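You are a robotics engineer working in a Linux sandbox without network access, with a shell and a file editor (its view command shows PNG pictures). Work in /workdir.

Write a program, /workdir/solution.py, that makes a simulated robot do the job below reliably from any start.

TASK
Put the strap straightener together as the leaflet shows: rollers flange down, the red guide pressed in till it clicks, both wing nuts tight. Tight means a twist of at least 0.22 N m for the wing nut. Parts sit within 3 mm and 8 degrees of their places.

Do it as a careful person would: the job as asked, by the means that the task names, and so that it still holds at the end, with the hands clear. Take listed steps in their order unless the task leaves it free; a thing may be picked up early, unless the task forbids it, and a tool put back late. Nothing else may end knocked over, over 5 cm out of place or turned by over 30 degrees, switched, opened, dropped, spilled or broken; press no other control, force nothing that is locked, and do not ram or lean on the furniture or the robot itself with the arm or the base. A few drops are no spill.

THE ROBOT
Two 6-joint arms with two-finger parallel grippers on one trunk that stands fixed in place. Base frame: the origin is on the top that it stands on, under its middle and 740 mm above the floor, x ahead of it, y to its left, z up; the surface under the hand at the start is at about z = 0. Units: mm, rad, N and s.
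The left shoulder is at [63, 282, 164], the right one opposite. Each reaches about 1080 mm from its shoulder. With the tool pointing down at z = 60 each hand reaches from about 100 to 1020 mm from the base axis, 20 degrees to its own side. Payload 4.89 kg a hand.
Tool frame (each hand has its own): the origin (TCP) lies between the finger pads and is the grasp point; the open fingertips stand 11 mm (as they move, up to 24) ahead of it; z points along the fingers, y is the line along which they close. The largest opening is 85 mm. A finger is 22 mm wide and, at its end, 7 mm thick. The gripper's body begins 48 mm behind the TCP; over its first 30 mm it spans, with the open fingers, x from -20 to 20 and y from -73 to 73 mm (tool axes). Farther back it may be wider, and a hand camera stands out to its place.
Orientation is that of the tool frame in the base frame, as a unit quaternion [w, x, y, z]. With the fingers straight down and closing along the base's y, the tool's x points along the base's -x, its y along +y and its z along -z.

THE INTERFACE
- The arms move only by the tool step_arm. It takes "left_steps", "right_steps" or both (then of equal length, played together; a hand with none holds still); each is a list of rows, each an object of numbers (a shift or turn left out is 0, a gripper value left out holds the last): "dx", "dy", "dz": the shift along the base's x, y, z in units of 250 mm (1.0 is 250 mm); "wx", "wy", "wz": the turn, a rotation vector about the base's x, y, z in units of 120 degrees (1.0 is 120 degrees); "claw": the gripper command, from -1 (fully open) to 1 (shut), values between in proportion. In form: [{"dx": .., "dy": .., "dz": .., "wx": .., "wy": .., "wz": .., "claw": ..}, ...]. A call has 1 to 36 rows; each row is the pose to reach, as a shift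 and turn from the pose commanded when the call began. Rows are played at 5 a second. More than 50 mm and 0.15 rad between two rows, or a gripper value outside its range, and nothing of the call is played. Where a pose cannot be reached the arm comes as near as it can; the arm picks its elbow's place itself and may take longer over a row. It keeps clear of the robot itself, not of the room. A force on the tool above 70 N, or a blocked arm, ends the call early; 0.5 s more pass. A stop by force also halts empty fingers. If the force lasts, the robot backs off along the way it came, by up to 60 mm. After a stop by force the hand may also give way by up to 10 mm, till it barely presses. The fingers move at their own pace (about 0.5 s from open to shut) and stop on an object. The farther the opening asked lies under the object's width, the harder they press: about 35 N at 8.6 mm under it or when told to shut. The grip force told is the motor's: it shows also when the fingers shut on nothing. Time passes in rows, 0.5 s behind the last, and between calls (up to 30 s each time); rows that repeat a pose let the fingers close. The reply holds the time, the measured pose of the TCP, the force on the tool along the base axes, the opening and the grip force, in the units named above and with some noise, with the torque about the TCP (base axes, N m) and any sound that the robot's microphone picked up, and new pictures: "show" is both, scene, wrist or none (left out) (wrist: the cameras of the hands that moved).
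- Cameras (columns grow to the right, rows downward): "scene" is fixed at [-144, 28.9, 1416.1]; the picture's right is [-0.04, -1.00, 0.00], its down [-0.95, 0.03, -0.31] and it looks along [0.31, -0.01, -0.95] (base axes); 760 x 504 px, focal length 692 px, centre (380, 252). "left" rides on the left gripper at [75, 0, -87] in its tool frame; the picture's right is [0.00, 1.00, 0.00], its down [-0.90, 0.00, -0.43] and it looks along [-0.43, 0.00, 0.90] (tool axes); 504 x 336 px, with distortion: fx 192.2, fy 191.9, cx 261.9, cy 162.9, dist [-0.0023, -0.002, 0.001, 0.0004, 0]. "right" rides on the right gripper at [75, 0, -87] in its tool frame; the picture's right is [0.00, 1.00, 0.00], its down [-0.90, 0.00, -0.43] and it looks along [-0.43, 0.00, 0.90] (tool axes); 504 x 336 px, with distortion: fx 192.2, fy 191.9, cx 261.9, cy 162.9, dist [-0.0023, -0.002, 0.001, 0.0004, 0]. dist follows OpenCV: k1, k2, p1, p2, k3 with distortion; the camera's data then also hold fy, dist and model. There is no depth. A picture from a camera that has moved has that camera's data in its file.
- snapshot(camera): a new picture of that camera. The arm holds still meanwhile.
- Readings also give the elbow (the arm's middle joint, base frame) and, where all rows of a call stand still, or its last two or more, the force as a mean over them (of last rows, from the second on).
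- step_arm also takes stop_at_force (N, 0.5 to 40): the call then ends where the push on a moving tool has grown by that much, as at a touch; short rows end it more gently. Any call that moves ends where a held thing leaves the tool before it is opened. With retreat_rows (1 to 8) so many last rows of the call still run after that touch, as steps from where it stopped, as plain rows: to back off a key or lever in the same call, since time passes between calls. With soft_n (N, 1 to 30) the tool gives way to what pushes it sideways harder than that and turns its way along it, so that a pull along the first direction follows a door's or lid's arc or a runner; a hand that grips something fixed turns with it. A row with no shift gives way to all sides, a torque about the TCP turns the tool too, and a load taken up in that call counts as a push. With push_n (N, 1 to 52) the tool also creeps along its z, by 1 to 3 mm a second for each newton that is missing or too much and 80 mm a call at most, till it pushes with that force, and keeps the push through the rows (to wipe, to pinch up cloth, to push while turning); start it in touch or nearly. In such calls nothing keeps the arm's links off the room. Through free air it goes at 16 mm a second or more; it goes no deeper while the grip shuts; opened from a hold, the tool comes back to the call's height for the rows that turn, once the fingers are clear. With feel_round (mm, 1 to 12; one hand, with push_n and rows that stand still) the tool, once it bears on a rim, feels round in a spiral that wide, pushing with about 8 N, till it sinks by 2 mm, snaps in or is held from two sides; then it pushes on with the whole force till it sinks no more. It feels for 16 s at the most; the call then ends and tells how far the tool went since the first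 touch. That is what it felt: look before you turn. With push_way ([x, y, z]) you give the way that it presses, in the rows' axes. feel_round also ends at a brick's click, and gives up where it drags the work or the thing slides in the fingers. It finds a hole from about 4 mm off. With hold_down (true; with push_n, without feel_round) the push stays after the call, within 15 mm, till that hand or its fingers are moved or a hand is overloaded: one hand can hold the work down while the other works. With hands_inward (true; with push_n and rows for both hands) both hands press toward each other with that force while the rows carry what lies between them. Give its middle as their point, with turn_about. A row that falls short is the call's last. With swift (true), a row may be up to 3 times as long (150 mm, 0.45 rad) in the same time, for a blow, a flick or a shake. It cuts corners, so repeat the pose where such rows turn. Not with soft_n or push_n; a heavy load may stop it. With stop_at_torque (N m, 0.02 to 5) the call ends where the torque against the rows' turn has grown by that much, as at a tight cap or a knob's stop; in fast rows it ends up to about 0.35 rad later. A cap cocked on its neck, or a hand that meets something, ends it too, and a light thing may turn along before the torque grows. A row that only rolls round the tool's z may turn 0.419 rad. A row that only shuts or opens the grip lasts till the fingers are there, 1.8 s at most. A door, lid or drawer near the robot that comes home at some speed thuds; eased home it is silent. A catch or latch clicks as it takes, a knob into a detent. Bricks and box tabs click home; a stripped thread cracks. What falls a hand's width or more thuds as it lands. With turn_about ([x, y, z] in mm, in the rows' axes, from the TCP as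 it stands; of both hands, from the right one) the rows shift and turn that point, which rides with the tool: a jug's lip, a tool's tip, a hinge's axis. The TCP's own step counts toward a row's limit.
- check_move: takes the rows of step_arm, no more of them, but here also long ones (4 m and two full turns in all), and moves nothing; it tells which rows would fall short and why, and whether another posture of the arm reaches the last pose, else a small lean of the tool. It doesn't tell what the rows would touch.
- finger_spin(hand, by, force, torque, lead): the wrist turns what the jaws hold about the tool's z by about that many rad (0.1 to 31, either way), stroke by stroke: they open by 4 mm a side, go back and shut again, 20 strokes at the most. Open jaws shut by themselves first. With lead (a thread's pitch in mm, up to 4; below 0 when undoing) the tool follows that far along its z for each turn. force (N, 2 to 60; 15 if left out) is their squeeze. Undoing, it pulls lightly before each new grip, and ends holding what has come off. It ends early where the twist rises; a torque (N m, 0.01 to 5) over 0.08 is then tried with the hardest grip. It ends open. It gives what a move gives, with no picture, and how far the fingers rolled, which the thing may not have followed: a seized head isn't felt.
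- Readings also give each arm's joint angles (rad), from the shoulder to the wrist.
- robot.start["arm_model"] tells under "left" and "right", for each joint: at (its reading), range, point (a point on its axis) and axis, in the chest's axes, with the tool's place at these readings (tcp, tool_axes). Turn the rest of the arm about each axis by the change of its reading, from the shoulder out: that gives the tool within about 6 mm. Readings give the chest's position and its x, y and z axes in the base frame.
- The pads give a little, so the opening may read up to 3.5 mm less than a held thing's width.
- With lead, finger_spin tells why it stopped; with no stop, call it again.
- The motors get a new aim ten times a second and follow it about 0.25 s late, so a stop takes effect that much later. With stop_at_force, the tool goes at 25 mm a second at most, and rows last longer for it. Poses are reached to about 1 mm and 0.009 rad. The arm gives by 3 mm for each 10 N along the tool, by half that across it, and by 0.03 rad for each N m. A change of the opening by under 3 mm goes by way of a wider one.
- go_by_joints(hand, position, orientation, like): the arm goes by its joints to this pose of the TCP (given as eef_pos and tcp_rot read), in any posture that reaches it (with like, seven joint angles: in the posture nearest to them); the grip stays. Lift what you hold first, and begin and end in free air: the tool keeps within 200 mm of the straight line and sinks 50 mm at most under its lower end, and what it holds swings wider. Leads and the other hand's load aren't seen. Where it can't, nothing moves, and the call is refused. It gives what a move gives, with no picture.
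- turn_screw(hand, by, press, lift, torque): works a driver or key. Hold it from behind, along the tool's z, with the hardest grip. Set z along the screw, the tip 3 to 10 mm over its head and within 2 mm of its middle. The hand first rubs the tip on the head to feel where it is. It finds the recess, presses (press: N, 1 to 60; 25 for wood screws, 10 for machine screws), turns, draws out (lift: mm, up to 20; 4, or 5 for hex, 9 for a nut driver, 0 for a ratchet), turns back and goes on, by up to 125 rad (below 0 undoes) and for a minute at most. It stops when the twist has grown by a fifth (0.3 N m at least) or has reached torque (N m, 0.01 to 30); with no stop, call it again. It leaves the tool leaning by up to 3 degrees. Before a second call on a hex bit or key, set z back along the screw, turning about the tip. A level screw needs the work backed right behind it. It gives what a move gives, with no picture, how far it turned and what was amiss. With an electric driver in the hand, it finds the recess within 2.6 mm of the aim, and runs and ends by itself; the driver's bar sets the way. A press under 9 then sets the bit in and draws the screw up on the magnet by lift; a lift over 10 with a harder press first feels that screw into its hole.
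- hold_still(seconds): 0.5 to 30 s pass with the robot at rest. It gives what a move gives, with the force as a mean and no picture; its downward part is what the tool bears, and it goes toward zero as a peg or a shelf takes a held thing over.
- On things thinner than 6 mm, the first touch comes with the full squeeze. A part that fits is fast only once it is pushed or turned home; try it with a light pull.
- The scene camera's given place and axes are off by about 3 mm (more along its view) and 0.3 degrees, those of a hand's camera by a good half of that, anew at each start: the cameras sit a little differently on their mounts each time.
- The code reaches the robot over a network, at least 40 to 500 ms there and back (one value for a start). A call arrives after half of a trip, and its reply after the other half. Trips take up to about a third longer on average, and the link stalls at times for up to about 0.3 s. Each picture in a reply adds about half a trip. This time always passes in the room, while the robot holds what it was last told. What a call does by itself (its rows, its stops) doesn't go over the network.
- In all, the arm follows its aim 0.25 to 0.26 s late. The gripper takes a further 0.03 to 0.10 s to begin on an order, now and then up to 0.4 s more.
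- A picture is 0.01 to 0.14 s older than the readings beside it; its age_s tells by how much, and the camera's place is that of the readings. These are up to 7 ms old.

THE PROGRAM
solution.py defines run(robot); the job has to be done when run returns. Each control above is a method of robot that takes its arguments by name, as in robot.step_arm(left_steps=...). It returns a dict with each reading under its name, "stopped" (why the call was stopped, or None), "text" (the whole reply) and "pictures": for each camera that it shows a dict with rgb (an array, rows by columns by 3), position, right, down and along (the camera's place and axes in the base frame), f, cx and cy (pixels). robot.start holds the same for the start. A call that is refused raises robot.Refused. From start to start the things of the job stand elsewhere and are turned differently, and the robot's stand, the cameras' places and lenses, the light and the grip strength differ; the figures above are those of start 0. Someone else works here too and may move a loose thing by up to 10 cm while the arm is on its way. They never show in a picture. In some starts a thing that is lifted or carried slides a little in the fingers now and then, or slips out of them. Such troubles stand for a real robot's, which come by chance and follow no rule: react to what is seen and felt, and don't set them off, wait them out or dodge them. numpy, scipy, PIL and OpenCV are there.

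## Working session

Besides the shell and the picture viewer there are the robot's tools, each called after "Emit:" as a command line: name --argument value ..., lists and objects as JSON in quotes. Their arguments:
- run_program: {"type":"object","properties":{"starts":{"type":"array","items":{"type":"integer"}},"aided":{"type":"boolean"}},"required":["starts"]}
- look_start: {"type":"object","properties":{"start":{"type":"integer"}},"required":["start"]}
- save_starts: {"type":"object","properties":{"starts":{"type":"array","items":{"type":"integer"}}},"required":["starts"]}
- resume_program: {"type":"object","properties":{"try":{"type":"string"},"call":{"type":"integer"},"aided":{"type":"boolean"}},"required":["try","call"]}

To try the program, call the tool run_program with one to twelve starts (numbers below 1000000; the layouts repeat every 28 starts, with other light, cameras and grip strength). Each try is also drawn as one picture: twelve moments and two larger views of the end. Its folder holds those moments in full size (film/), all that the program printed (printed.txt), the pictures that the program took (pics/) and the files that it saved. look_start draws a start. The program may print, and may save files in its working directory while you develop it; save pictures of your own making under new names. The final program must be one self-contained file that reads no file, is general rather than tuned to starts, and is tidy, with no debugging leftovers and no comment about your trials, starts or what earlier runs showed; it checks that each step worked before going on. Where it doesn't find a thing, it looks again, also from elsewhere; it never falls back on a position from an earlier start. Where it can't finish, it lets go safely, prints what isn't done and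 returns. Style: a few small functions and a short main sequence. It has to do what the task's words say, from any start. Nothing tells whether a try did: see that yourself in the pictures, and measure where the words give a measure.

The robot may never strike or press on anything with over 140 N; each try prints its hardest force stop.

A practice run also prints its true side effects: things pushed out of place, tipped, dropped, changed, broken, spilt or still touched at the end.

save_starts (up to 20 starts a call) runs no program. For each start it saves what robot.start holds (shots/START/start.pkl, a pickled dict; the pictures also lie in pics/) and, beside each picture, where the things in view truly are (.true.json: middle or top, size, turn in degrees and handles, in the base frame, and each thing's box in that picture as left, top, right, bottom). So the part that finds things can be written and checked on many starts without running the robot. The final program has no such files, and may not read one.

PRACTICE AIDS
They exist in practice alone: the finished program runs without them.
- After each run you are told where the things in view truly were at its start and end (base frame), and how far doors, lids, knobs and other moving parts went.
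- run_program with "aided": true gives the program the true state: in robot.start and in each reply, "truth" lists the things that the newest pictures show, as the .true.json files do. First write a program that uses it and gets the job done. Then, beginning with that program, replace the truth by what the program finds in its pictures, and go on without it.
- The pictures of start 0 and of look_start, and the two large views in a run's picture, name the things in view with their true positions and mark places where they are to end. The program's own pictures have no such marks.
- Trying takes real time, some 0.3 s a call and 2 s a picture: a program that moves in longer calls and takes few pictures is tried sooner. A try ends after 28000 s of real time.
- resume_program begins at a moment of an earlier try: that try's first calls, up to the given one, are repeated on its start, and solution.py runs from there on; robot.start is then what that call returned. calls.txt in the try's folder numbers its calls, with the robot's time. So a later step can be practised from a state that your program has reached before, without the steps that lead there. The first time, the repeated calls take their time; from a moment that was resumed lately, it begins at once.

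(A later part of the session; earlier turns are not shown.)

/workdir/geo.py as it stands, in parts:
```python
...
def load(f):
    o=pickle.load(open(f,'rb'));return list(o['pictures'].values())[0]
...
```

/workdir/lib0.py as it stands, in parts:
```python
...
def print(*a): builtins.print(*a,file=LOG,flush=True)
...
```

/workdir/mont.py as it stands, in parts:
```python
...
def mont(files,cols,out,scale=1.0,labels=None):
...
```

Emit:
run_program --starts '[0,15,25,9]' --aided true

```text
start 0: the program ran to its end; ended at 65 s after 47 calls; force stops 0; side effects: none; picture: runs/014_start0/film.png
truly, at the start (base frame, mm): straightener base middle [264.0, -31.0, 30.0], turned -93.0 degrees; axle middle [197.0, 259.0, 28.0], turned -89.0 degrees; roller middle [117.0, 26.0, 11.0], turned -136.0 degrees; roller middle [147.0, -238.0, 11.0], turned -100.0 degrees; axle middle [199.0, 199.0, 28.0], turned -89.0 degrees; roller middle [410.0, 146.0, 11.0], turned 153.0 degrees; roller middle [385.0, -323.0, 11.0], turned -19.0 degrees; roller middle [551.0, 156.0, 11.0], turned 13.0 degrees; brass spacer middle [89.0, -220.0, 11.0], turned 48.0 degrees; brass spacer middle [148.0, -156.0, 11.0], turned -176.0 degrees; cover plate middle [368.0, -47.0, 17.0], turned -88.0 degrees; wing nut middle [230.0, -255.0, 10.0], turned -148.0 degrees; wing nut middle [386.0, -223.0, 10.0], turned 141.0 degrees; strap guide middle [438.0, -66.0, 17.0], turned 20.0 degrees; woven hamper middle [600.0, 400.0, 90.0], turned -85.0 degrees; leaflet middle [581.0, -100.0, 133.0], turned -86.0 degrees
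truly, at the end (base frame, mm): straightener base middle [264.0, -31.0, 30.0], turned -93.0 degrees; axle middle [197.0, 259.0, 28.0], turned -89.0 degrees; roller middle [117.0, 26.0, 11.0], turned -136.0 degrees; roller middle [147.0, -238.0, 11.0], turned -100.0 degrees; axle middle [199.0, 199.0, 28.0], turned -89.0 degrees; roller middle [410.0, 146.0, 11.0], turned 153.0 degrees; roller middle [385.0, -323.0, 11.0], turned -19.0 degrees; roller middle [551.0, 156.0, 11.0], turned 13.0 degrees; brass spacer middle [89.0, -220.0, 11.0], turned 48.0 degrees; brass spacer middle [148.0, -156.0, 11.0], turned -176.0 degrees; cover plate middle [368.0, -47.0, 17.0], turned -88.0 degrees; wing nut middle [230.0, -255.0, 10.0], turned -148.0 degrees; wing nut middle [386.0, -223.0, 10.0], turned 141.0 degrees; strap guide middle [438.0, -66.0, 17.0], turned 20.0 degrees; brass pin middle [285.0, -415.0, 23.0], turned -90.0 degrees; basket handle middle [260.0, -465.0, 65.0], turned -90.0 degrees

start 15: the program crashed; ended at 6 s after 4 calls; force stops 0; side effects: none; picture: runs/014_start15/film.png
truly, at the start (base frame, mm): straightener base middle [263.0, 585.0, 30.0], turned -88.0 degrees; axle middle [79.0, 771.0, 28.0], turned -73.0 degrees; roller middle [366.0, 811.0, 11.0], turned -105.0 degrees; axle middle [88.0, 742.0, 28.0], turned -73.0 degrees; roller middle [10.0, 299.0, 11.0], turned 12.0 degrees; axle middle [97.0, 714.0, 28.0], turned -73.0 degrees; roller middle [182.0, 850.0, 11.0], turned -76.0 degrees; axle middle [106.0, 685.0, 28.0], turned -73.0 degrees; roller middle [257.0, 405.0, 11.0], turned 78.0 degrees; axle middle [115.0, 656.0, 28.0], turned -73.0 degrees; roller middle [146.0, 932.0, 11.0], turned -78.0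 degrees; brass spacer middle [434.0, 338.0, 11.0], turned -85.0 degrees; brass spacer middle [378.0, 289.0, 11.0], turned -100.0 degrees; cover plate middle [393.0, 493.0, 17.0], turned -87.0 degrees; wing nut middle [180.0, 613.0, 10.0], turned -176.0 degrees; wing nut middle [253.0, 327.0, 10.0], turned -55.0 degrees
truly, at the end (base frame, mm): straightener base middle [263.0, 585.0, 30.0], turned -88.0 degrees; axle middle [79.0, 771.0, 28.0], turned -73.0 degrees; roller middle [366.0, 811.0, 11.0], turned -105.0 degrees; axle middle [88.0, 742.0, 28.0], turned -73.0 degrees; roller middle [10.0, 299.0, 11.0], turned 12.0 degrees; axle middle [97.0, 714.0, 28.0], turned -73.0 degrees; roller middle [182.0, 850.0, 11.0], turned -76.0 degrees; axle middle [106.0, 685.0, 28.0], turned -73.0 degrees; roller middle [257.0, 405.0, 11.0], turned 78.0 degrees; axle middle [115.0, 656.0, 28.0], turned -73.0 degrees; roller middle [146.0, 932.0, 11.0], turned -78.0 degrees; brass spacer middle [434.0, 338.0, 11.0], turned -85.0 degrees; brass spacer middle [378.0, 289.0, 11.0], turned -100.0 degrees; cover plate middle [393.0, 493.0, 17.0], turned -87.0 degrees; wing nut middle [180.0, 613.0, 10.0], turned -176.0 degrees; wing nut middle [253.0, 327.0, 10.0], turned -55.0 degrees
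Traceback (most recent call last):
  File "solution.py", line 39, in run
    L.go(np.r_[L.pose[:2],400,L.pose[3:]]);R.park()
                                           ~~~~~~^^
  File "solution.py", line 30, in park
    s.go(np.r_[s.pose[:2],400,s.pose[3:]],hold=0);s.swing(-s.side*2.88)
                                                  ~~~~~~~^^^^^^^^^^^^^^
  File "solution.py", line 28, in swing
    def swing(s,az): s.go(*[s.ring(a) for a in np.linspace(s.az,az,9)],hold=0)
                     ~~~~^^^^^^^^^^^^^^^^^^^^^^^^^^^^^^^^^^^^^^^^^^^^^^^^^^^^^
  File "solution.py", line 24, in go
    s.read(s.robot.step_arm(**{s.name+'_steps':s.rows(P[i:i+24])}))
           ~~~~~~~~~~~~~~~~^^^^^^^^^^^^^^^^^^^^^^^^^^^^^^^^^^^^^^^
Refused: row 1 steps farther than a row can; nothing moved

start 25: the program ran to its end; ended at 74 s after 47 calls; force stops 0; side effects: none; picture: runs/014_start25/film.png
truly, at the start (base frame, mm): straightener base middle [236.0, -18.0, 30.0], turned 91.0 degrees; roller middle [201.0, 202.0, 11.0], turned 107.0 degrees; roller middle [206.0, -243.0, 11.0], turned -130.0 degrees; roller middle [324.0, 164.0, 11.0], turned -19.0 degrees; roller middle [76.0, -48.0, 11.0], turned -24.0 degrees; roller middle [167.0, 372.0, 11.0], turned -151.0 degrees; brass spacer middle [351.0, -268.0, 11.0], turned 103.0 degrees; brass spacer middle [125.0, -115.0, 11.0], turned 68.0 degrees; cover plate middle [395.0, -61.0, 17.0], turned -67.0 degrees; wing nut middle [143.0, 40.0, 10.0], turned 107.0 degrees; wing nut middle [404.0, -250.0, 10.0], turned -110.0 degrees; strap guide middle [131.0, -199.0, 17.0], turned -74.0 degrees; leaflet middle [595.0, -127.0, 133.0], turned -93.0 degrees; woven hamper middle [600.0, 400.0, 90.0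], turned -85.0 degrees; plate rest middle [395.0, -61.0, 7.0], turned -67.0 degrees; basket handle middle [260.0, -465.0, 65.0], turned -90.0 degrees
truly, at the end (base frame, mm): straightener base middle [236.0, -18.0, 30.0], turned 91.0 degrees; roller middle [201.0, 202.0, 11.0], turned 107.0 degrees; roller middle [206.0, -243.0, 11.0], turned -130.0 degrees; roller middle [324.0, 164.0, 11.0], turned -19.0 degrees; roller middle [76.0, -48.0, 11.0], turned -24.0 degrees; roller middle [167.0, 372.0, 11.0], turned -151.0 degrees; brass spacer middle [351.0, -268.0, 11.0], turned 103.0 degrees; brass spacer middle [125.0, -115.0, 11.0], turned 68.0 degrees; cover plate middle [395.0, -61.0, 17.0], turned -67.0 degrees; wing nut middle [143.0, 40.0, 10.0], turned 107.0 degrees; wing nut middle [404.0, -250.0, 10.0], turned -110.0 degrees; strap guide middle [131.0, -199.0, 17.0], turned -74.0 degrees; brass pin middle [285.0, -415.0, 23.0], turned -90.0 degrees; basket handle middle [260.0, -465.0, 65.0], turned -90.0 degrees; brass pin middle [235.0, -415.0, 23.0], turned -90.0 degrees; handle holder middle [260.0, -440.0, 12.0], turned -90.0 degrees

start 9: the program ran to its end; ended at 75 s after 44 calls; force stops 0; side effects: none; picture: runs/014_start9/film.png
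truly, at the start (base frame, mm): straightener base middle [150.0, -27.0, 30.0], turned -83.0 degrees; axle middle [182.0, 264.0, 28.0], turned -88.0 degrees; roller middle [265.0, 320.0, 11.0], turned -93.0 degrees; axle middle [183.0, 234.0, 28.0], turned -88.0 degrees; roller middle [282.0, 10.0, 11.0], turned -141.0 degrees; axle middle [184.0, 204.0, 28.0], turned -88.0 degrees; roller middle [324.0, 140.0, 11.0], turned -44.0 degrees; axle middle [186.0, 174.0, 28.0], turned -88.0 degrees; roller middle [181.0, -243.0, 11.0], turned 59.0 degrees; axle middle [187.0, 144.0, 28.0], turned -88.0 degrees; roller middle [180.0, 364.0, 11.0], turned 115.0 degrees; brass spacer middle [243.0, -237.0, 11.0], turned 102.0 degrees; brass spacer middle [358.0, -198.0, 11.0], turned 35.0 degrees; cover plate middle [377.0, -60.0, 17.0], turned -88.0 degrees; wing nut middle [36.0, -157.0, 10.0], turned -55.0 degrees; strap guide middle [297.0, -259.0, 17.0], turned 85.0 degrees
truly, at the end (base frame, mm): straightener base middle [150.0, -27.0, 30.0], turned -83.0 degrees; axle middle [182.0, 264.0, 28.0], turned -88.0 degrees; roller middle [265.0, 320.0, 11.0], turned -93.0 degrees; axle middle [183.0, 234.0, 28.0], turned -88.0 degrees; roller middle [282.0, 10.0, 11.0], turned -141.0 degrees; axle middle [184.0, 204.0, 28.0], turned -88.0 degrees; roller middle [324.0, 140.0, 11.0], turned -44.0 degrees; axle middle [186.0, 174.0, 28.0], turned -88.0 degrees; roller middle [181.0, -243.0, 11.0], turned 59.0 degrees; axle middle [187.0, 144.0, 28.0], turned -88.0 degrees; roller middle [180.0, 364.0, 11.0], turned 115.0 degrees; brass spacer middle [243.0, -237.0, 11.0], turned 102.0 degrees; brass spacer middle [358.0, -198.0, 11.0], turned 35.0 degrees; cover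 plate middle [377.0, -60.0, 17.0], turned -88.0 degrees; wing nut middle [23.0, -239.0, 10.0], turned 164.0 degrees; strap guide middle [297.0, -259.0, 17.0], turned 85.0 degrees
```

```bash
cd /workdir; ls runs; tail runs/01[4-9]*/log.txt
```

```text
002_start1
004_start0
005_start0
006_start2
007_start2
008_start0
009_start0
010_start0
011_start0
012_start0
013_start0
014_start0
014_start15
014_start25
014_start9
==> runs/014_start0/log.txt <==
left TROUBLE [ 297.6 -353.8  400.    -1.6    0. ] None ['left hand out of reach, approached as far as the arm can: row 4 (row 4: joint 3 at its end (1 is at the shoulder); short by 9.0 mm and 0.0 rad)']

==> runs/014_start15/log.txt <==
right TROUBLE [-167.9 -497.7  450.     2.9    0. ] stopped in row 14 (right hand): the arm was blocked (forearm on something outside); the commanded pose is now the measured one []

==> runs/014_start25/log.txt <==
left TROUBLE [ 297.6 -337.8  400.    -1.6    0. ] None ['left hand out of reach, approached as far as the arm can: row 5 (row 5: joint 3 at its end (1 is at the shoulder); short by 29.0 mm and 0.0 rad)']

==> runs/014_start9/log.txt <==
left TROUBLE [ 299.2 -345.   400.    -1.6   -0. ] None ['left hand out of reach, approached as far as the arm can: row 4 (row 4: joint 3 at its end (1 is at the shoulder); short by 4.0 mm and 0.0 rad)']
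```

```bash
cd /workdir; ls; cat collect.py; cat geo.py; cat mont.py; ls runs
```

```text
ba0.py
collect.py
geo.py
lg
lib0.py
mont.py
pics
runs
shots
solution.py
start0
v
import numpy as np, pickle, cv2
from scipy.spatial.transform import Rotation
def rot(yaw,tilt=0): return (Rotation.from_euler('z',yaw)*Rotation.from_euler('y',np.pi-tilt)).as_matrix()
def wrap(a): return (a+np.pi)%(2*np.pi)-np.pi
class Arm:
    def __init__(s,robot,name):
        s.robot,s.name=robot,name;s.side=1 if name=='left' else -1;s.foot=np.array([60,420*s.side]);s.read(robot.start)
    def read(s,o):
        s.o=o;q=o[s.name+'_tcp_rot'];s.R=Rotation.from_quat(q[1:]+q[:1]).as_matrix();j=o[s.name+'_joint angles']
        rough=s.side*(j[6]-j[0]);yaw=rough+wrap(np.arctan2(-s.R[0,1],s.R[1,1])-rough)
        s.pose=np.r_[o[s.name+'_eef_pos'],yaw,np.arctan2(-s.R[2,0],-s.R[2,2])];s.az=-s.side*j[0]
    def rows(s,poses):
        return [dict(zip(('dx','dy','dz','wx','wy','wz'),np.r_[(p[:3]-s.pose[:3])/250,Rotation.from_matrix(rot(*p[3:])@s.R.T).as_rotvec()/np.radians(120)].tolist())) for p in poses]
    def dense(s,way):
        out=[];a=s.pose
        for b in way:
            b=np.array(b,float);n=int(max(np.linalg.norm(b[:3]-a[:3])/42,np.linalg.norm(b[3:]-a[3:])/.12))+1
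            out+=list(np.linspace(a,b,n+1)[1:]);a=b
        return out
    def ok(s,way): return 'every row' in s.robot.check_move(**{s.name+'_steps':s.rows(s.dense(way)[::-1][::3][::-1])})['text']
    def go(s,*way,hold=2):
        P=s.dense(way);P+=[P[-1]]*hold
        for i in range(0,len(P),24):
            s.read(s.robot.step_arm(**{s.name+'_steps':s.rows(P[i:i+24])}))
            if s.o['stopped'] or 'out of reach' in s.o['text']: log(s.name,'TROUBLE',np.round(way[-1],1),s.o['stopped'],[l for l in s.o['text'].split('\n') if 'reach' in l])
    def ring(s,az):
        c,n=np.cos(az),np.sin(az);return np.r_[s.foot+200*np.array([c,n])+134*s.side*np.array([n,-c]),450,az,0]
    def swing(s,az): s.go(*[s.ring(a) for a in np.linspace(s.az,az,9)],hold=0)
    def park(s):
        s.go(np.r_[s.pose[:2],400,s.pose[3:]],hold=0);s.swing(-s.side*2.88)
    def unpark(s): s.swing(-s.side*.3)
    def snap(s,tag):
        o=s.robot.snapshot(camera=s.name);p=o['pictures'][s.name]
        DATA.append(dict(tag=tag,hand=s.name,pic=p,truth=o.get('truth'),pose=s.pose,R=s.R,width=s.o[s.name+'_width']));return o
DATA=[];LOG=open('log.txt','w')
def log(*a): print(*a,file=LOG,flush=True)
def run(robot):
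    L,R=Arm(robot,'left'),Arm(robot,'right')
    L.go(np.r_[L.pose[:2],400,L.pose[3:]]);R.park()
    yb=None
    for A in (L,R):
        s=A.side
        if A is R: L.park();R.unpark()
        A.go([380,s*200,400,0,0]);o=A.snap('high')
        yb=yb or [t for t in o['truth'] if t['name']=='straightener base'][0]['centre'][1]
        for dy in (380,200,20,-160,-320):
            p=[300 if abs(yb+s*dy-s*420)>130 else 345,yb+s*dy,200,-s*np.pi/2,0]
            if A.ok([p]): A.go(p);A.snap('low')
            else: log('skip',A.name,p)
        if A is R:
            p=[330,yb-250,200,-np.pi/2,0]
            if A.ok([p]): A.go(p);A.snap('low')
    pickle.dump(DATA,open('data.pkl','wb'))
import numpy as np,pickle,cv2
from scipy import ndimage as ndi
def load(f):
    o=pickle.load(open(f,'rb'));return list(o['pictures'].values())[0]
def proj(p,X):
    d=np.asarray(X,float)-p['position'];z=d@p['along'];x=d@p['right']/z;y=d@p['down']/z
    k1,k2,p1,p2,k3=p.get('dist',np.zeros(5));r2=x*x+y*y;k=1+r2*(k1+r2*(k2+r2*k3))
    return np.stack([p['cx']+p['f']*(x*k+2*p1*x*y+p2*(r2+2*x*x)),p['cy']+p.get('fy',p['f'])*(y*k+p1*(r2+2*y*y)+2*p2*x*y)],-1)
def rect(p,c,yaw,z,w,h,res):
    u,v=np.meshgrid(np.arange(-w/2,w/2,res),np.arange(h/2,-h/2,-res))
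    a=np.radians(yaw);X=np.stack([c[0]+u*np.cos(a)-v*np.sin(a),c[1]+u*np.sin(a)+v*np.cos(a),u*0+z],-1)
    uv=proj(p,X).astype(np.float32)
    return cv2.remap(np.ascontiguousarray(p['rgb'][...,::-1]),uv[...,0],uv[...,1],cv2.INTER_CUBIC)
import sys,cv2,numpy as np
def mont(files,cols,out,scale=1.0,labels=None):
    ims=[cv2.imread(f) if isinstance(f,str) else f for f in files]
    ims=[cv2.resize(i,None,fx=scale,fy=scale,interpolation=cv2.INTER_AREA if scale<1 else cv2.INTER_CUBIC) for i in ims]
    h=max(i.shape[0] for i in ims);w=max(i.shape[1] for i in ims)
    rows=(len(ims)+cols-1)//cols
    M=np.zeros((rows*h,cols*w,3),np.uint8)
    for k,i in enumerate(ims):
        r,c=divmod(k,cols);M[r*h:r*h+i.shape[0],c*w:c*w+i.shape[1]]=i
        if labels: cv2.putText(M,str(labels[k]),(c*w+4,r*h+16),0,0.55,(0,255,255),2)
    cv2.imwrite(out,M)
002_start1
004_start0
005_start0
006_start2
007_start2
008_start0
009_start0
010_start0
011_start0
012_start0
013_start0
014_start0
014_start15
014_start25
014_start9
```

View /workdir/runs/014_start15/film.png

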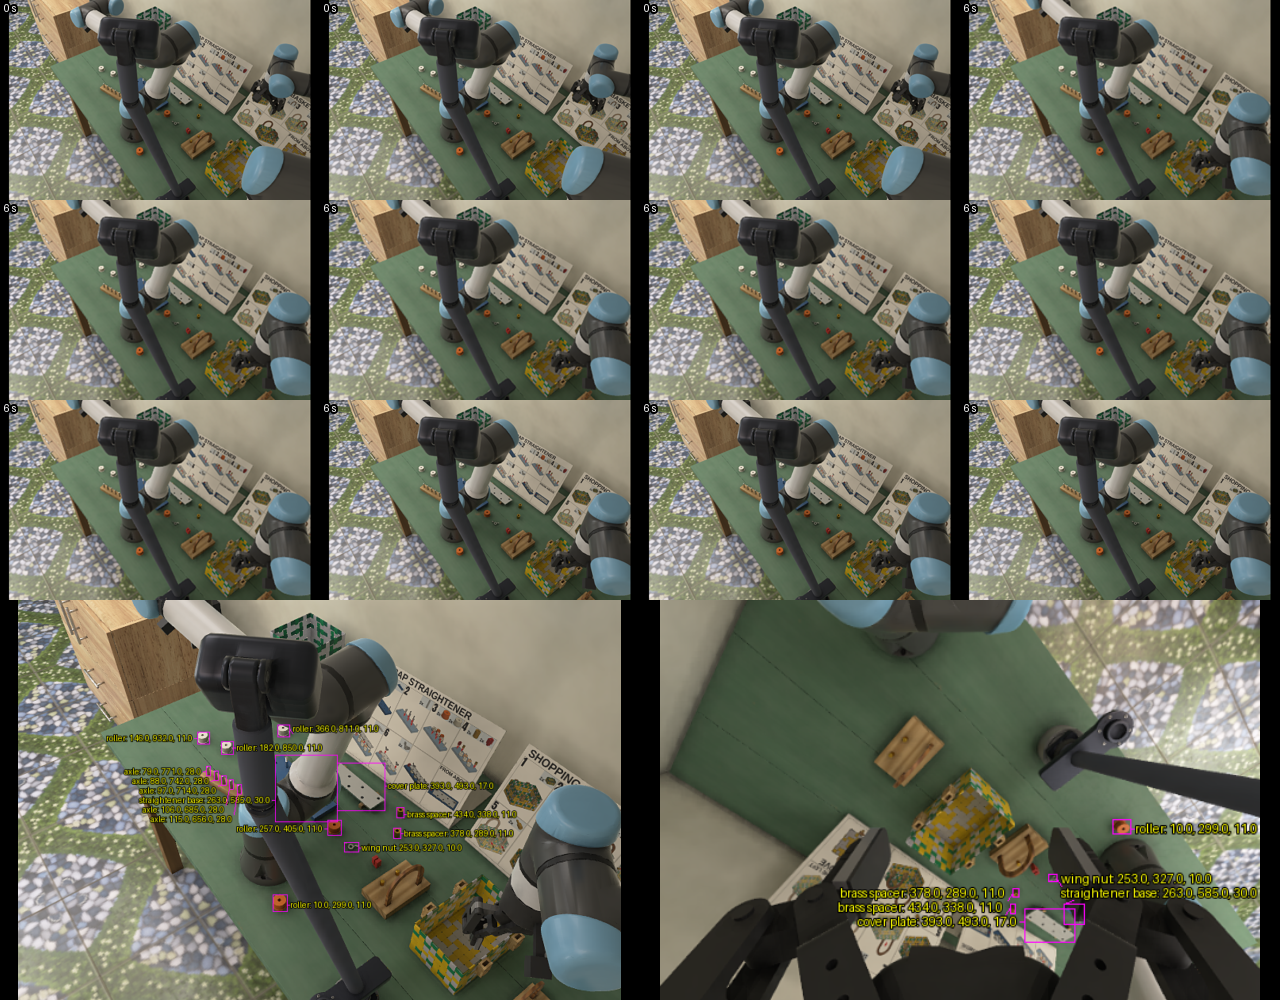

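```bash
cd /workdir; cat runs/014_start15/log.txt; cat runs/014_start15/calls.txt | cut -c1-400; cat runs/014_start15/printed.txt | tail -20; ls runs/014_start15 runs/014_start15/film; python3 -c "
import pickle
o=pickle.load(open('shots/15/start.pkl','rb'));print(o['text'][:3000]);print(o['arm_model'])"
```

```text
right TROUBLE [-167.9 -497.7  450.     2.9    0. ] stopped in row 14 (right hand): the arm was blocked (forearm on something outside); the commanded pose is now the measured one []
1 1.4 s step_arm
2 2.6 s step_arm
3 5.9 s step_arm
  File "solution.py", line 39, in run
    L.go(np.r_[L.pose[:2],400,L.pose[3:]]);R.park()
                                           ~~~~~~^^
  File "solution.py", line 30, in park
    s.go(np.r_[s.pose[:2],400,s.pose[3:]],hold=0);s.swing(-s.side*2.88)
                                                  ~~~~~~~^^^^^^^^^^^^^^
  File "solution.py", line 28, in swing
    def swing(s,az): s.go(*[s.ring(a) for a in np.linspace(s.az,az,9)],hold=0)
                     ~~~~^^^^^^^^^^^^^^^^^^^^^^^^^^^^^^^^^^^^^^^^^^^^^^^^^^^^^
  File "solution.py", line 24, in go
    s.read(s.robot.step_arm(**{s.name+'_steps':s.rows(P[i:i+24])}))
           ~~~~~~~~~~~~~~~~^^^^^^^^^^^^^^^^^^^^^^^^^^^^^^^^^^^^^^^
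    return self._answer()
           ~~~~~~~~~~~~^^
Refused: row 1 steps farther than a row can; nothing moved
runs/014_start15:
calls.txt
film
film.png
log.txt
pics
printed.txt
solution.py

runs/014_start15/film:
00_0s.png
01_0s.png
02_0s.png
03_6s.png
04_6s.png
05_6s.png
06_6s.png
07_6s.png
08_6s.png
09_6s.png
10_6s.png
11_6s.png
clock: 0.0
left_eef_pos: [141.2, 787.2, 316.7]
left_tcp_rot: [0.0, 0.0, 1.0, 0.0]
left_contact_force: [0.6, 0.3, 0.0]
left_torque: [0.01, -0.02, 0.02]
left_width: 85.3
left_gripper_force: 0.1
left_joint angles: [-1.717, -0.337, 0.0, 1.925, 1.587, 1.571, -1.717]
left_elbow: [88.0, 283.5, 564.8]
right_eef_pos: [474.1, 28.1, 282.8]
right_tcp_rot: [0.0, -0.001, 1.0, 0.0]
right_contact_force: [0.2, -1.6, -0.7]
right_torque: [0.0, -0.02, -0.03]
right_width: 85.1
right_gripper_force: 0.1
right_joint angles: [0.604, 0.253, 0.0, 1.447, 1.7, 1.571, 0.602]
right_elbow: [145.8, -357.7, 575.6]
chest position: [0.0, -0.1, 164.1]
chest axes: [[1.0, 0.0, 0.0], [0.0, 1.0, 0.0], [0.0, 0.0, 1.0]]
{'left': {'at': [-1.71793, -0.33737, 0.0, 1.92423, 1.58703, 1.5708, -1.71775], 'range': [[-2.96706, 2.96706], [-1.65806, 1.95477], [0.0, 0.0], [0.03491, 2.86234], [-1.15192, 4.76475], [-2.96706, 2.96706], [-3.05433, 3.05433]], 'point': [[60.0, 420.0, 0.0], [196.5, 440.2, 0.0], [196.5, 440.2, 0.0], [87.5, 281.9, 401.1], [30.1, 669.6, 394.8], [155.7, 688.2, 394.8], [141.1, 787.1, 294.8]], 'axis': [[0.0, 0.0, -1.0], [-0.9892, -0.1465, 0.0], [0.0, 0.0, 0.0], [-0.9892, -0.1465, 0.0], [0.9892, 0.1465, 0.0], [-0.1465, 0.9892, 0.0001], [-0.0001, -0.0001, 1.0]], 'slides': [False, False, False, False, False, False, False], 'tcp': [141.1, 787.1, 152.7], 'tool_axes': [[-1.0, 0.0, -0.0001], [0.0, 1.0, 0.0001], [0.0001, 0.0001, -1.0]]}, 'right': {'at': [0.60388, 0.25272, 0.0, 1.44758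, 1.70047, 1.57115, 0.60284], 'range': [[-2.96706, 2.96706], [-1.65806, 1.95477], [0.0, 0.0], [0.03491, 2.86234], [-1.15192, 4.76475], [-2.96706, 2.96706], [-3.05433, 3.05433]], 'point': [[60.0, -420.0, 0.0], [-18.4, -306.4, 0.0], [-18.4, -306.4, 0.0], [143.5, -353.9, 411.5], [463.5, -133.2, 360.9], [391.4, -28.6, 360.9], [473.7, 28.1, 260.9]], 'axis': [[0.0, 0.0, 1.0], [-0.5678, 0.8232, 0.0], [0.0, 0.0, 0.0], [-0.5678, 0.8232, 0.0], [0.5678, -0.8232, 0.0], [-0.8232, -0.5678, -0.0001], [0.0003, -0.0001, -1.0]], 'slides': [False, False, False, False, False, False, False], 'tcp': [473.8, 28.1, 118.9], 'tool_axes': [[-1.0, -0.0009, -0.0003], [-0.0009, 1.0, -0.0001], [0.0003, -0.0001, -1.0]]}}
```

```bash
cd /workdir; python3 -c "
import pickle,numpy as np
for s in range(28):
    o=pickle.load(open(f'shots/{s}/start.pkl','rb'));p=o['pictures']['scene'];print(s,np.round(p['position']),np.round(p['along'],2),round(p['f']),p['rgb'].shape, o['left_eef_pos'],o['right_eef_pos'])
"; ls runs/014_start15/pics; python3 -c "
from mont import *
mont(['runs/014_start15/film/11_6s.png','shots/15/pics/000_scene.png'],2,'v/a.png')"
```

```text
0 [-144.   29. 1416.] [ 0.31 -0.01 -0.95] 692 (504, 760, 3) [651.9, 298.5, 262.6] [588.2, -255.3, 260.3]
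1 [ 117. -886.  706.] [ 0.1   0.78 -0.62] 692 (504, 760, 3) [619.2, 439.0, 306.7] [557.2, -64.5, 272.6]
2 [   6.   73. 1116.] [ 0.2  -0.06 -0.98] 410 (504, 760, 3) [543.9, 138.0, 313.9] [518.5, -333.1, 344.0]
3 [ -19.   17. 1003.] [ 0.36 -0.02 -0.93] 517 (504, 760, 3) [547.8, 248.0, 266.4] [584.8, -175.0, 327.6]
4 [  39. -861.  503.] [ 0.17  0.9  -0.41] 692 (504, 760, 3) [625.1, 372.1, 278.3] [555.3, -80.6, 328.6]
5 [-336. -501. 1290.] [ 0.41  0.44 -0.8 ] 667 (504, 760, 3) [636.8, 441.9, 304.1] [605.0, -113.0, 290.2]
6 [ 102. -705.  647.] [ 0.27  0.73 -0.63] 692 (504, 760, 3) [482.6, 286.4, 344.8] [545.3, -131.4, 344.7]
7 [   4.  -88. 1038.] [ 0.24  0.16 -0.96] 461 (504, 760, 3) [448.0, 409.5, 269.5] [549.2, -115.1, 264.5]
8 [-112.   38. 1063.] [ 0.39 -0.02 -0.92] 605 (504, 760, 3) [585.1, 247.2, 284.9] [543.6, -139.0, 245.7]
9 [  77. -194. 1056.] [ 0.22  0.26 -0.94] 552 (504, 760, 3) [522.3, 205.1, 341.3] [522.8, -203.9, 296.0]
10 [-183.  -81. 1126.] [ 0.42  0.07 -0.9 ] 459 (504, 760, 3) [575.5, 489.1, 334.2] [558.2, -55.0, 254.4]
11 [ -17.   33. 1105.] [ 0.21 -0.03 -0.98] 401 (504, 760, 3) [534.0, 171.8, 252.6] [620.5, -305.0, 245.1]
12 [  92.   -4. 1115.] [ 0.23  0.14 -0.96] 434 (504, 760, 3) [625.4, 413.9, 330.2] [552.1, -99.7, 261.3]
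13 [-20.  52. 975.] [ 0.33 -0.05 -0.94] 568 (504, 760, 3) [532.9, 175.5, 278.5] [528.3, -189.4, 256.2]
14 [-103.    1.  839.] [ 0.37  0.01 -0.93] 359 (504, 760, 3) [546.5, 127.2, 338.9] [607.2, -368.4, 308.0]
15 [-324. -320. 1166.] [ 0.39  0.53 -0.75] 692 (504, 760, 3) [141.2, 787.2, 316.7] [474.1, 28.1, 282.8]
16 [  19.    3. 1125.] [ 0.26 -0.14 -0.95] 463 (504, 760, 3) [560.8, 9.2, 348.0] [574.3, -563.2, 248.6]
17 [ -69.   -8. 1166.] [ 0.31  0.02 -0.95] 471 (504, 760, 3) [663.8, 387.0, 280.3] [552.3, -99.1, 321.0]
18 [-151. -696. 1194.] [ 0.25  0.58 -0.77] 692 (504, 760, 3) [642.0, 372.9, 282.9] [643.0, -279.8, 288.7]
19 [  54.  -68. 1107.] [ 0.14  0.13 -0.98] 648 (504, 760, 3) [320.3, 766.5, 287.3] [561.2, 0.5, 310.8]
20 [ 124. -798.  642.] [ 0.11  0.84 -0.54] 663 (504, 760, 3) [568.2, 358.0, 307.8] [540.4, -151.0, 340.0]
21 [  48.   27. 1161.] [ 0.21  0.03 -0.98] 516 (504, 760, 3) [549.9, 515.8, 289.8] [550.7, -106.5, 300.3]
22 [ -40.  -66. 1117.] [ 0.28  0.21 -0.93] 592 (504, 760, 3) [442.2, 480.6, 253.9] [474.4, 14.0, 316.2]
23 [ 102. -732.  695.] [ 0.27  0.65 -0.71] 692 (504, 760, 3) [583.1, 198.8, 325.3] [530.8, -182.3, 309.9]
24 [   4.   15. 1112.] [ 0.23  0.01 -0.97] 425 (504, 760, 3) [653.5, 299.8, 285.5] [576.5, -303.3, 285.3]
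25 [ -27.  -48. 1103.] [ 0.28  0.03 -0.96] 448 (504, 760, 3) [550.9, 233.5, 338.6] [557.8, -259.1, 324.4]
26 [  33.  174. 1028.] [ 0.27 -0.24 -0.93] 566 (504, 760, 3) [500.0, 254.9, 328.3] [524.0, -200.3, 317.2]
27 [ -22.  -66. 1092.] [ 0.36  0.15 -0.92] 519 (504, 760, 3) [602.8, 503.7, 266.6] [552.5, -98.3, 279.4]
000_left.json
000_left.png
000_right.json
000_right.png
000_scene.json
000_scene.png
```

View /workdir/v/a.png

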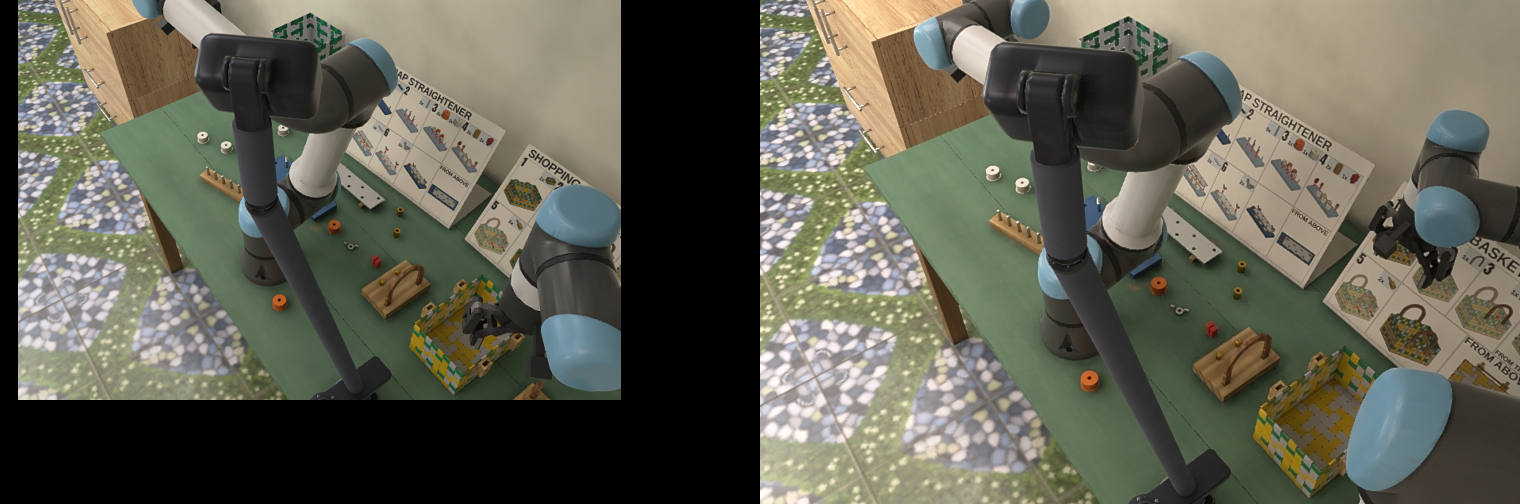

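```bash
cd /workdir; cat > solution.py <<'E'
def run(robot):
    print(robot.start['text'][:1500])
    robot.snapshot(camera='scene');robot.snapshot(camera='right')
E
```

```text
(no output)
```

Emit:
resume_program --try "014_start15" --call 3 --aided true

```text
start 15: the program ran to its end; ended at 6 s after 2 calls; force stops 0; side effects: none; picture: runs/015_start15/film.png
truly, at the start (base frame, mm): straightener base middle [263.0, 585.0, 30.0], turned -88.0 degrees; axle middle [79.0, 771.0, 28.0], turned -73.0 degrees; roller middle [366.0, 811.0, 11.0], turned -105.0 degrees; axle middle [88.0, 742.0, 28.0], turned -73.0 degrees; roller middle [10.0, 299.0, 11.0], turned 12.0 degrees; axle middle [97.0, 714.0, 28.0], turned -73.0 degrees; roller middle [182.0, 850.0, 11.0], turned -76.0 degrees; axle middle [106.0, 685.0, 28.0], turned -73.0 degrees; roller middle [257.0, 405.0, 11.0], turned 78.0 degrees; axle middle [115.0, 656.0, 28.0], turned -73.0 degrees; roller middle [146.0, 932.0, 11.0], turned -78.0 degrees; brass spacer middle [434.0, 338.0, 11.0], turned -85.0 degrees; brass spacer middle [378.0, 289.0, 11.0], turned -100.0 degrees; cover plate middle [393.0, 493.0, 17.0], turned -87.0 degrees; wing nut middle [180.0, 613.0, 10.0], turned -176.0 degrees; wing nut middle [253.0, 327.0, 10.0], turned -55.0 degrees
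truly, at the end (base frame, mm): straightener base middle [263.0, 585.0, 30.0], turned -88.0 degrees; axle middle [79.0, 771.0, 28.0], turned -73.0 degrees; roller middle [366.0, 811.0, 11.0], turned -105.0 degrees; axle middle [88.0, 742.0, 28.0], turned -73.0 degrees; roller middle [10.0, 299.0, 11.0], turned 12.0 degrees; axle middle [97.0, 714.0, 28.0], turned -73.0 degrees; roller middle [182.0, 850.0, 11.0], turned -76.0 degrees; axle middle [106.0, 685.0, 28.0], turned -73.0 degrees; roller middle [257.0, 405.0, 11.0], turned 78.0 degrees; axle middle [115.0, 656.0, 28.0], turned -73.0 degrees; roller middle [146.0, 932.0, 11.0], turned -78.0 degrees; brass spacer middle [434.0, 338.0, 11.0], turned -85.0 degrees; brass spacer middle [378.0, 289.0, 11.0], turned -100.0 degrees; cover plate middle [393.0, 493.0, 17.0], turned -87.0 degrees; wing nut middle [180.0, 613.0, 10.0], turned -176.0 degrees; wing nut middle [253.0, 327.0, 10.0], turned -55.0 degrees
clock: 5.9
left_eef_pos: [140.9, 786.6, 398.8]
left_tcp_rot: [0.0, 0.0, 1.0, 0.0]
left_contact_force: [-0.5, -0.4, -0.4]
left_torque: [-0.01, -0.01, 0.0]
left_width: 85.3
left_gripper_force: 0.1
left_joint angles: [-1.719, -0.321, 0.0, 1.703, 1.382, 1.571, -1.719]
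left_elbow: [88.6, 290.5, 569.6]
right_eef_pos: [105.9, -185.7, 451.7]
right_tcp_rot: [0.001, -0.387, 0.922, -0.002]
right_contact_force: [-0.1, 0.0, 0.0]
right_torque: [-0.01, -0.01, 0.01]
right_width: 85.1
right_gripper_force: 0.1
right_joint angles: [0.785, -0.623, 0.0, 1.703, 1.08, 1.574, -0.009]
right_elbow: [-118.3, -589.7, 510.5]
right joints allow a turn about the tool's z of: [2.967, -2.967]
the right forearm leant on something, up to 114 N
chest position: [0.0, -0.1, 164.1]
chest axes: [[1.0, 0.0, 0.0001], [0.0, 1.0, -0.0003], [-0.0001, 0.0003, 1.0]]
hardest press of base, trunk or arm so far: 87 N
stops so far: 1
stopped in row 14 (right hand): the arm was blocked (forearm on something outside); the commanded pose is now the measured one
```

```bash
cd /workdir; python3 -c "
import pickle,numpy as np
from mont import *
D=pickle.load(open('runs/014_start9/data.pkl','rb'))
for d in D: print(d['tag'],d['hand'],np.round(d['pose'],1))
print(D[0]['truth'][0]);print(D[0]['truth'][1])
mont([d['pic']['rgb'][...,::-1].copy() for d in D][:12],3,'v/a.png')"; ls runs/014_start9/pics | head -8; df -h /workdir | tail -1; nproc
```

```text
high left [381.2 202.5 399.3   0.   -0. ]
low left [344.9 353.  201.   -1.6  -0. ]
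low left [299.5 173.  197.5  -1.6  -0. ]
low left [300.   -4.8 201.3  -1.6   0. ]
low left [ 300.8 -188.5  200.6   -1.6    0. ]
low left [ 299.2 -345.   197.8   -1.6   -0. ]
high right [ 381.6 -199.   396.3   -0.     0. ]
low right [ 345.  -408.7  202.2    1.6    0. ]
low right [ 299.6 -227.   201.     1.6   -0. ]
low right [300.1 -47.3 203.3   1.6  -0. ]
low right [297.4 136.7 197.5   1.6   0. ]
low right [302.1 293.5 200.7   1.6   0. ]
{'name': 'straightener base', 'centre': [150.0, -27.0, 30.0], 'size': [255.0, 80.0, 60.0], 'yaw': -83.0, 'tilt': 0, 'foot_top_z': [0.0, 60.0]}
{'name': 'axle', 'centre': [182.0, 264.0, 28.0], 'size': [8.0, 8.0, 46.0], 'yaw': -88.0, 'tilt': 0, 'foot_top_z': [5.0, 51.0]}
000_left.json
000_left.png
000_right.json
000_right.png
000_scene.json
000_scene.png
007_left.json
007_left.png
/dev/vda        252G  1.6G   80G   2% /
2
```

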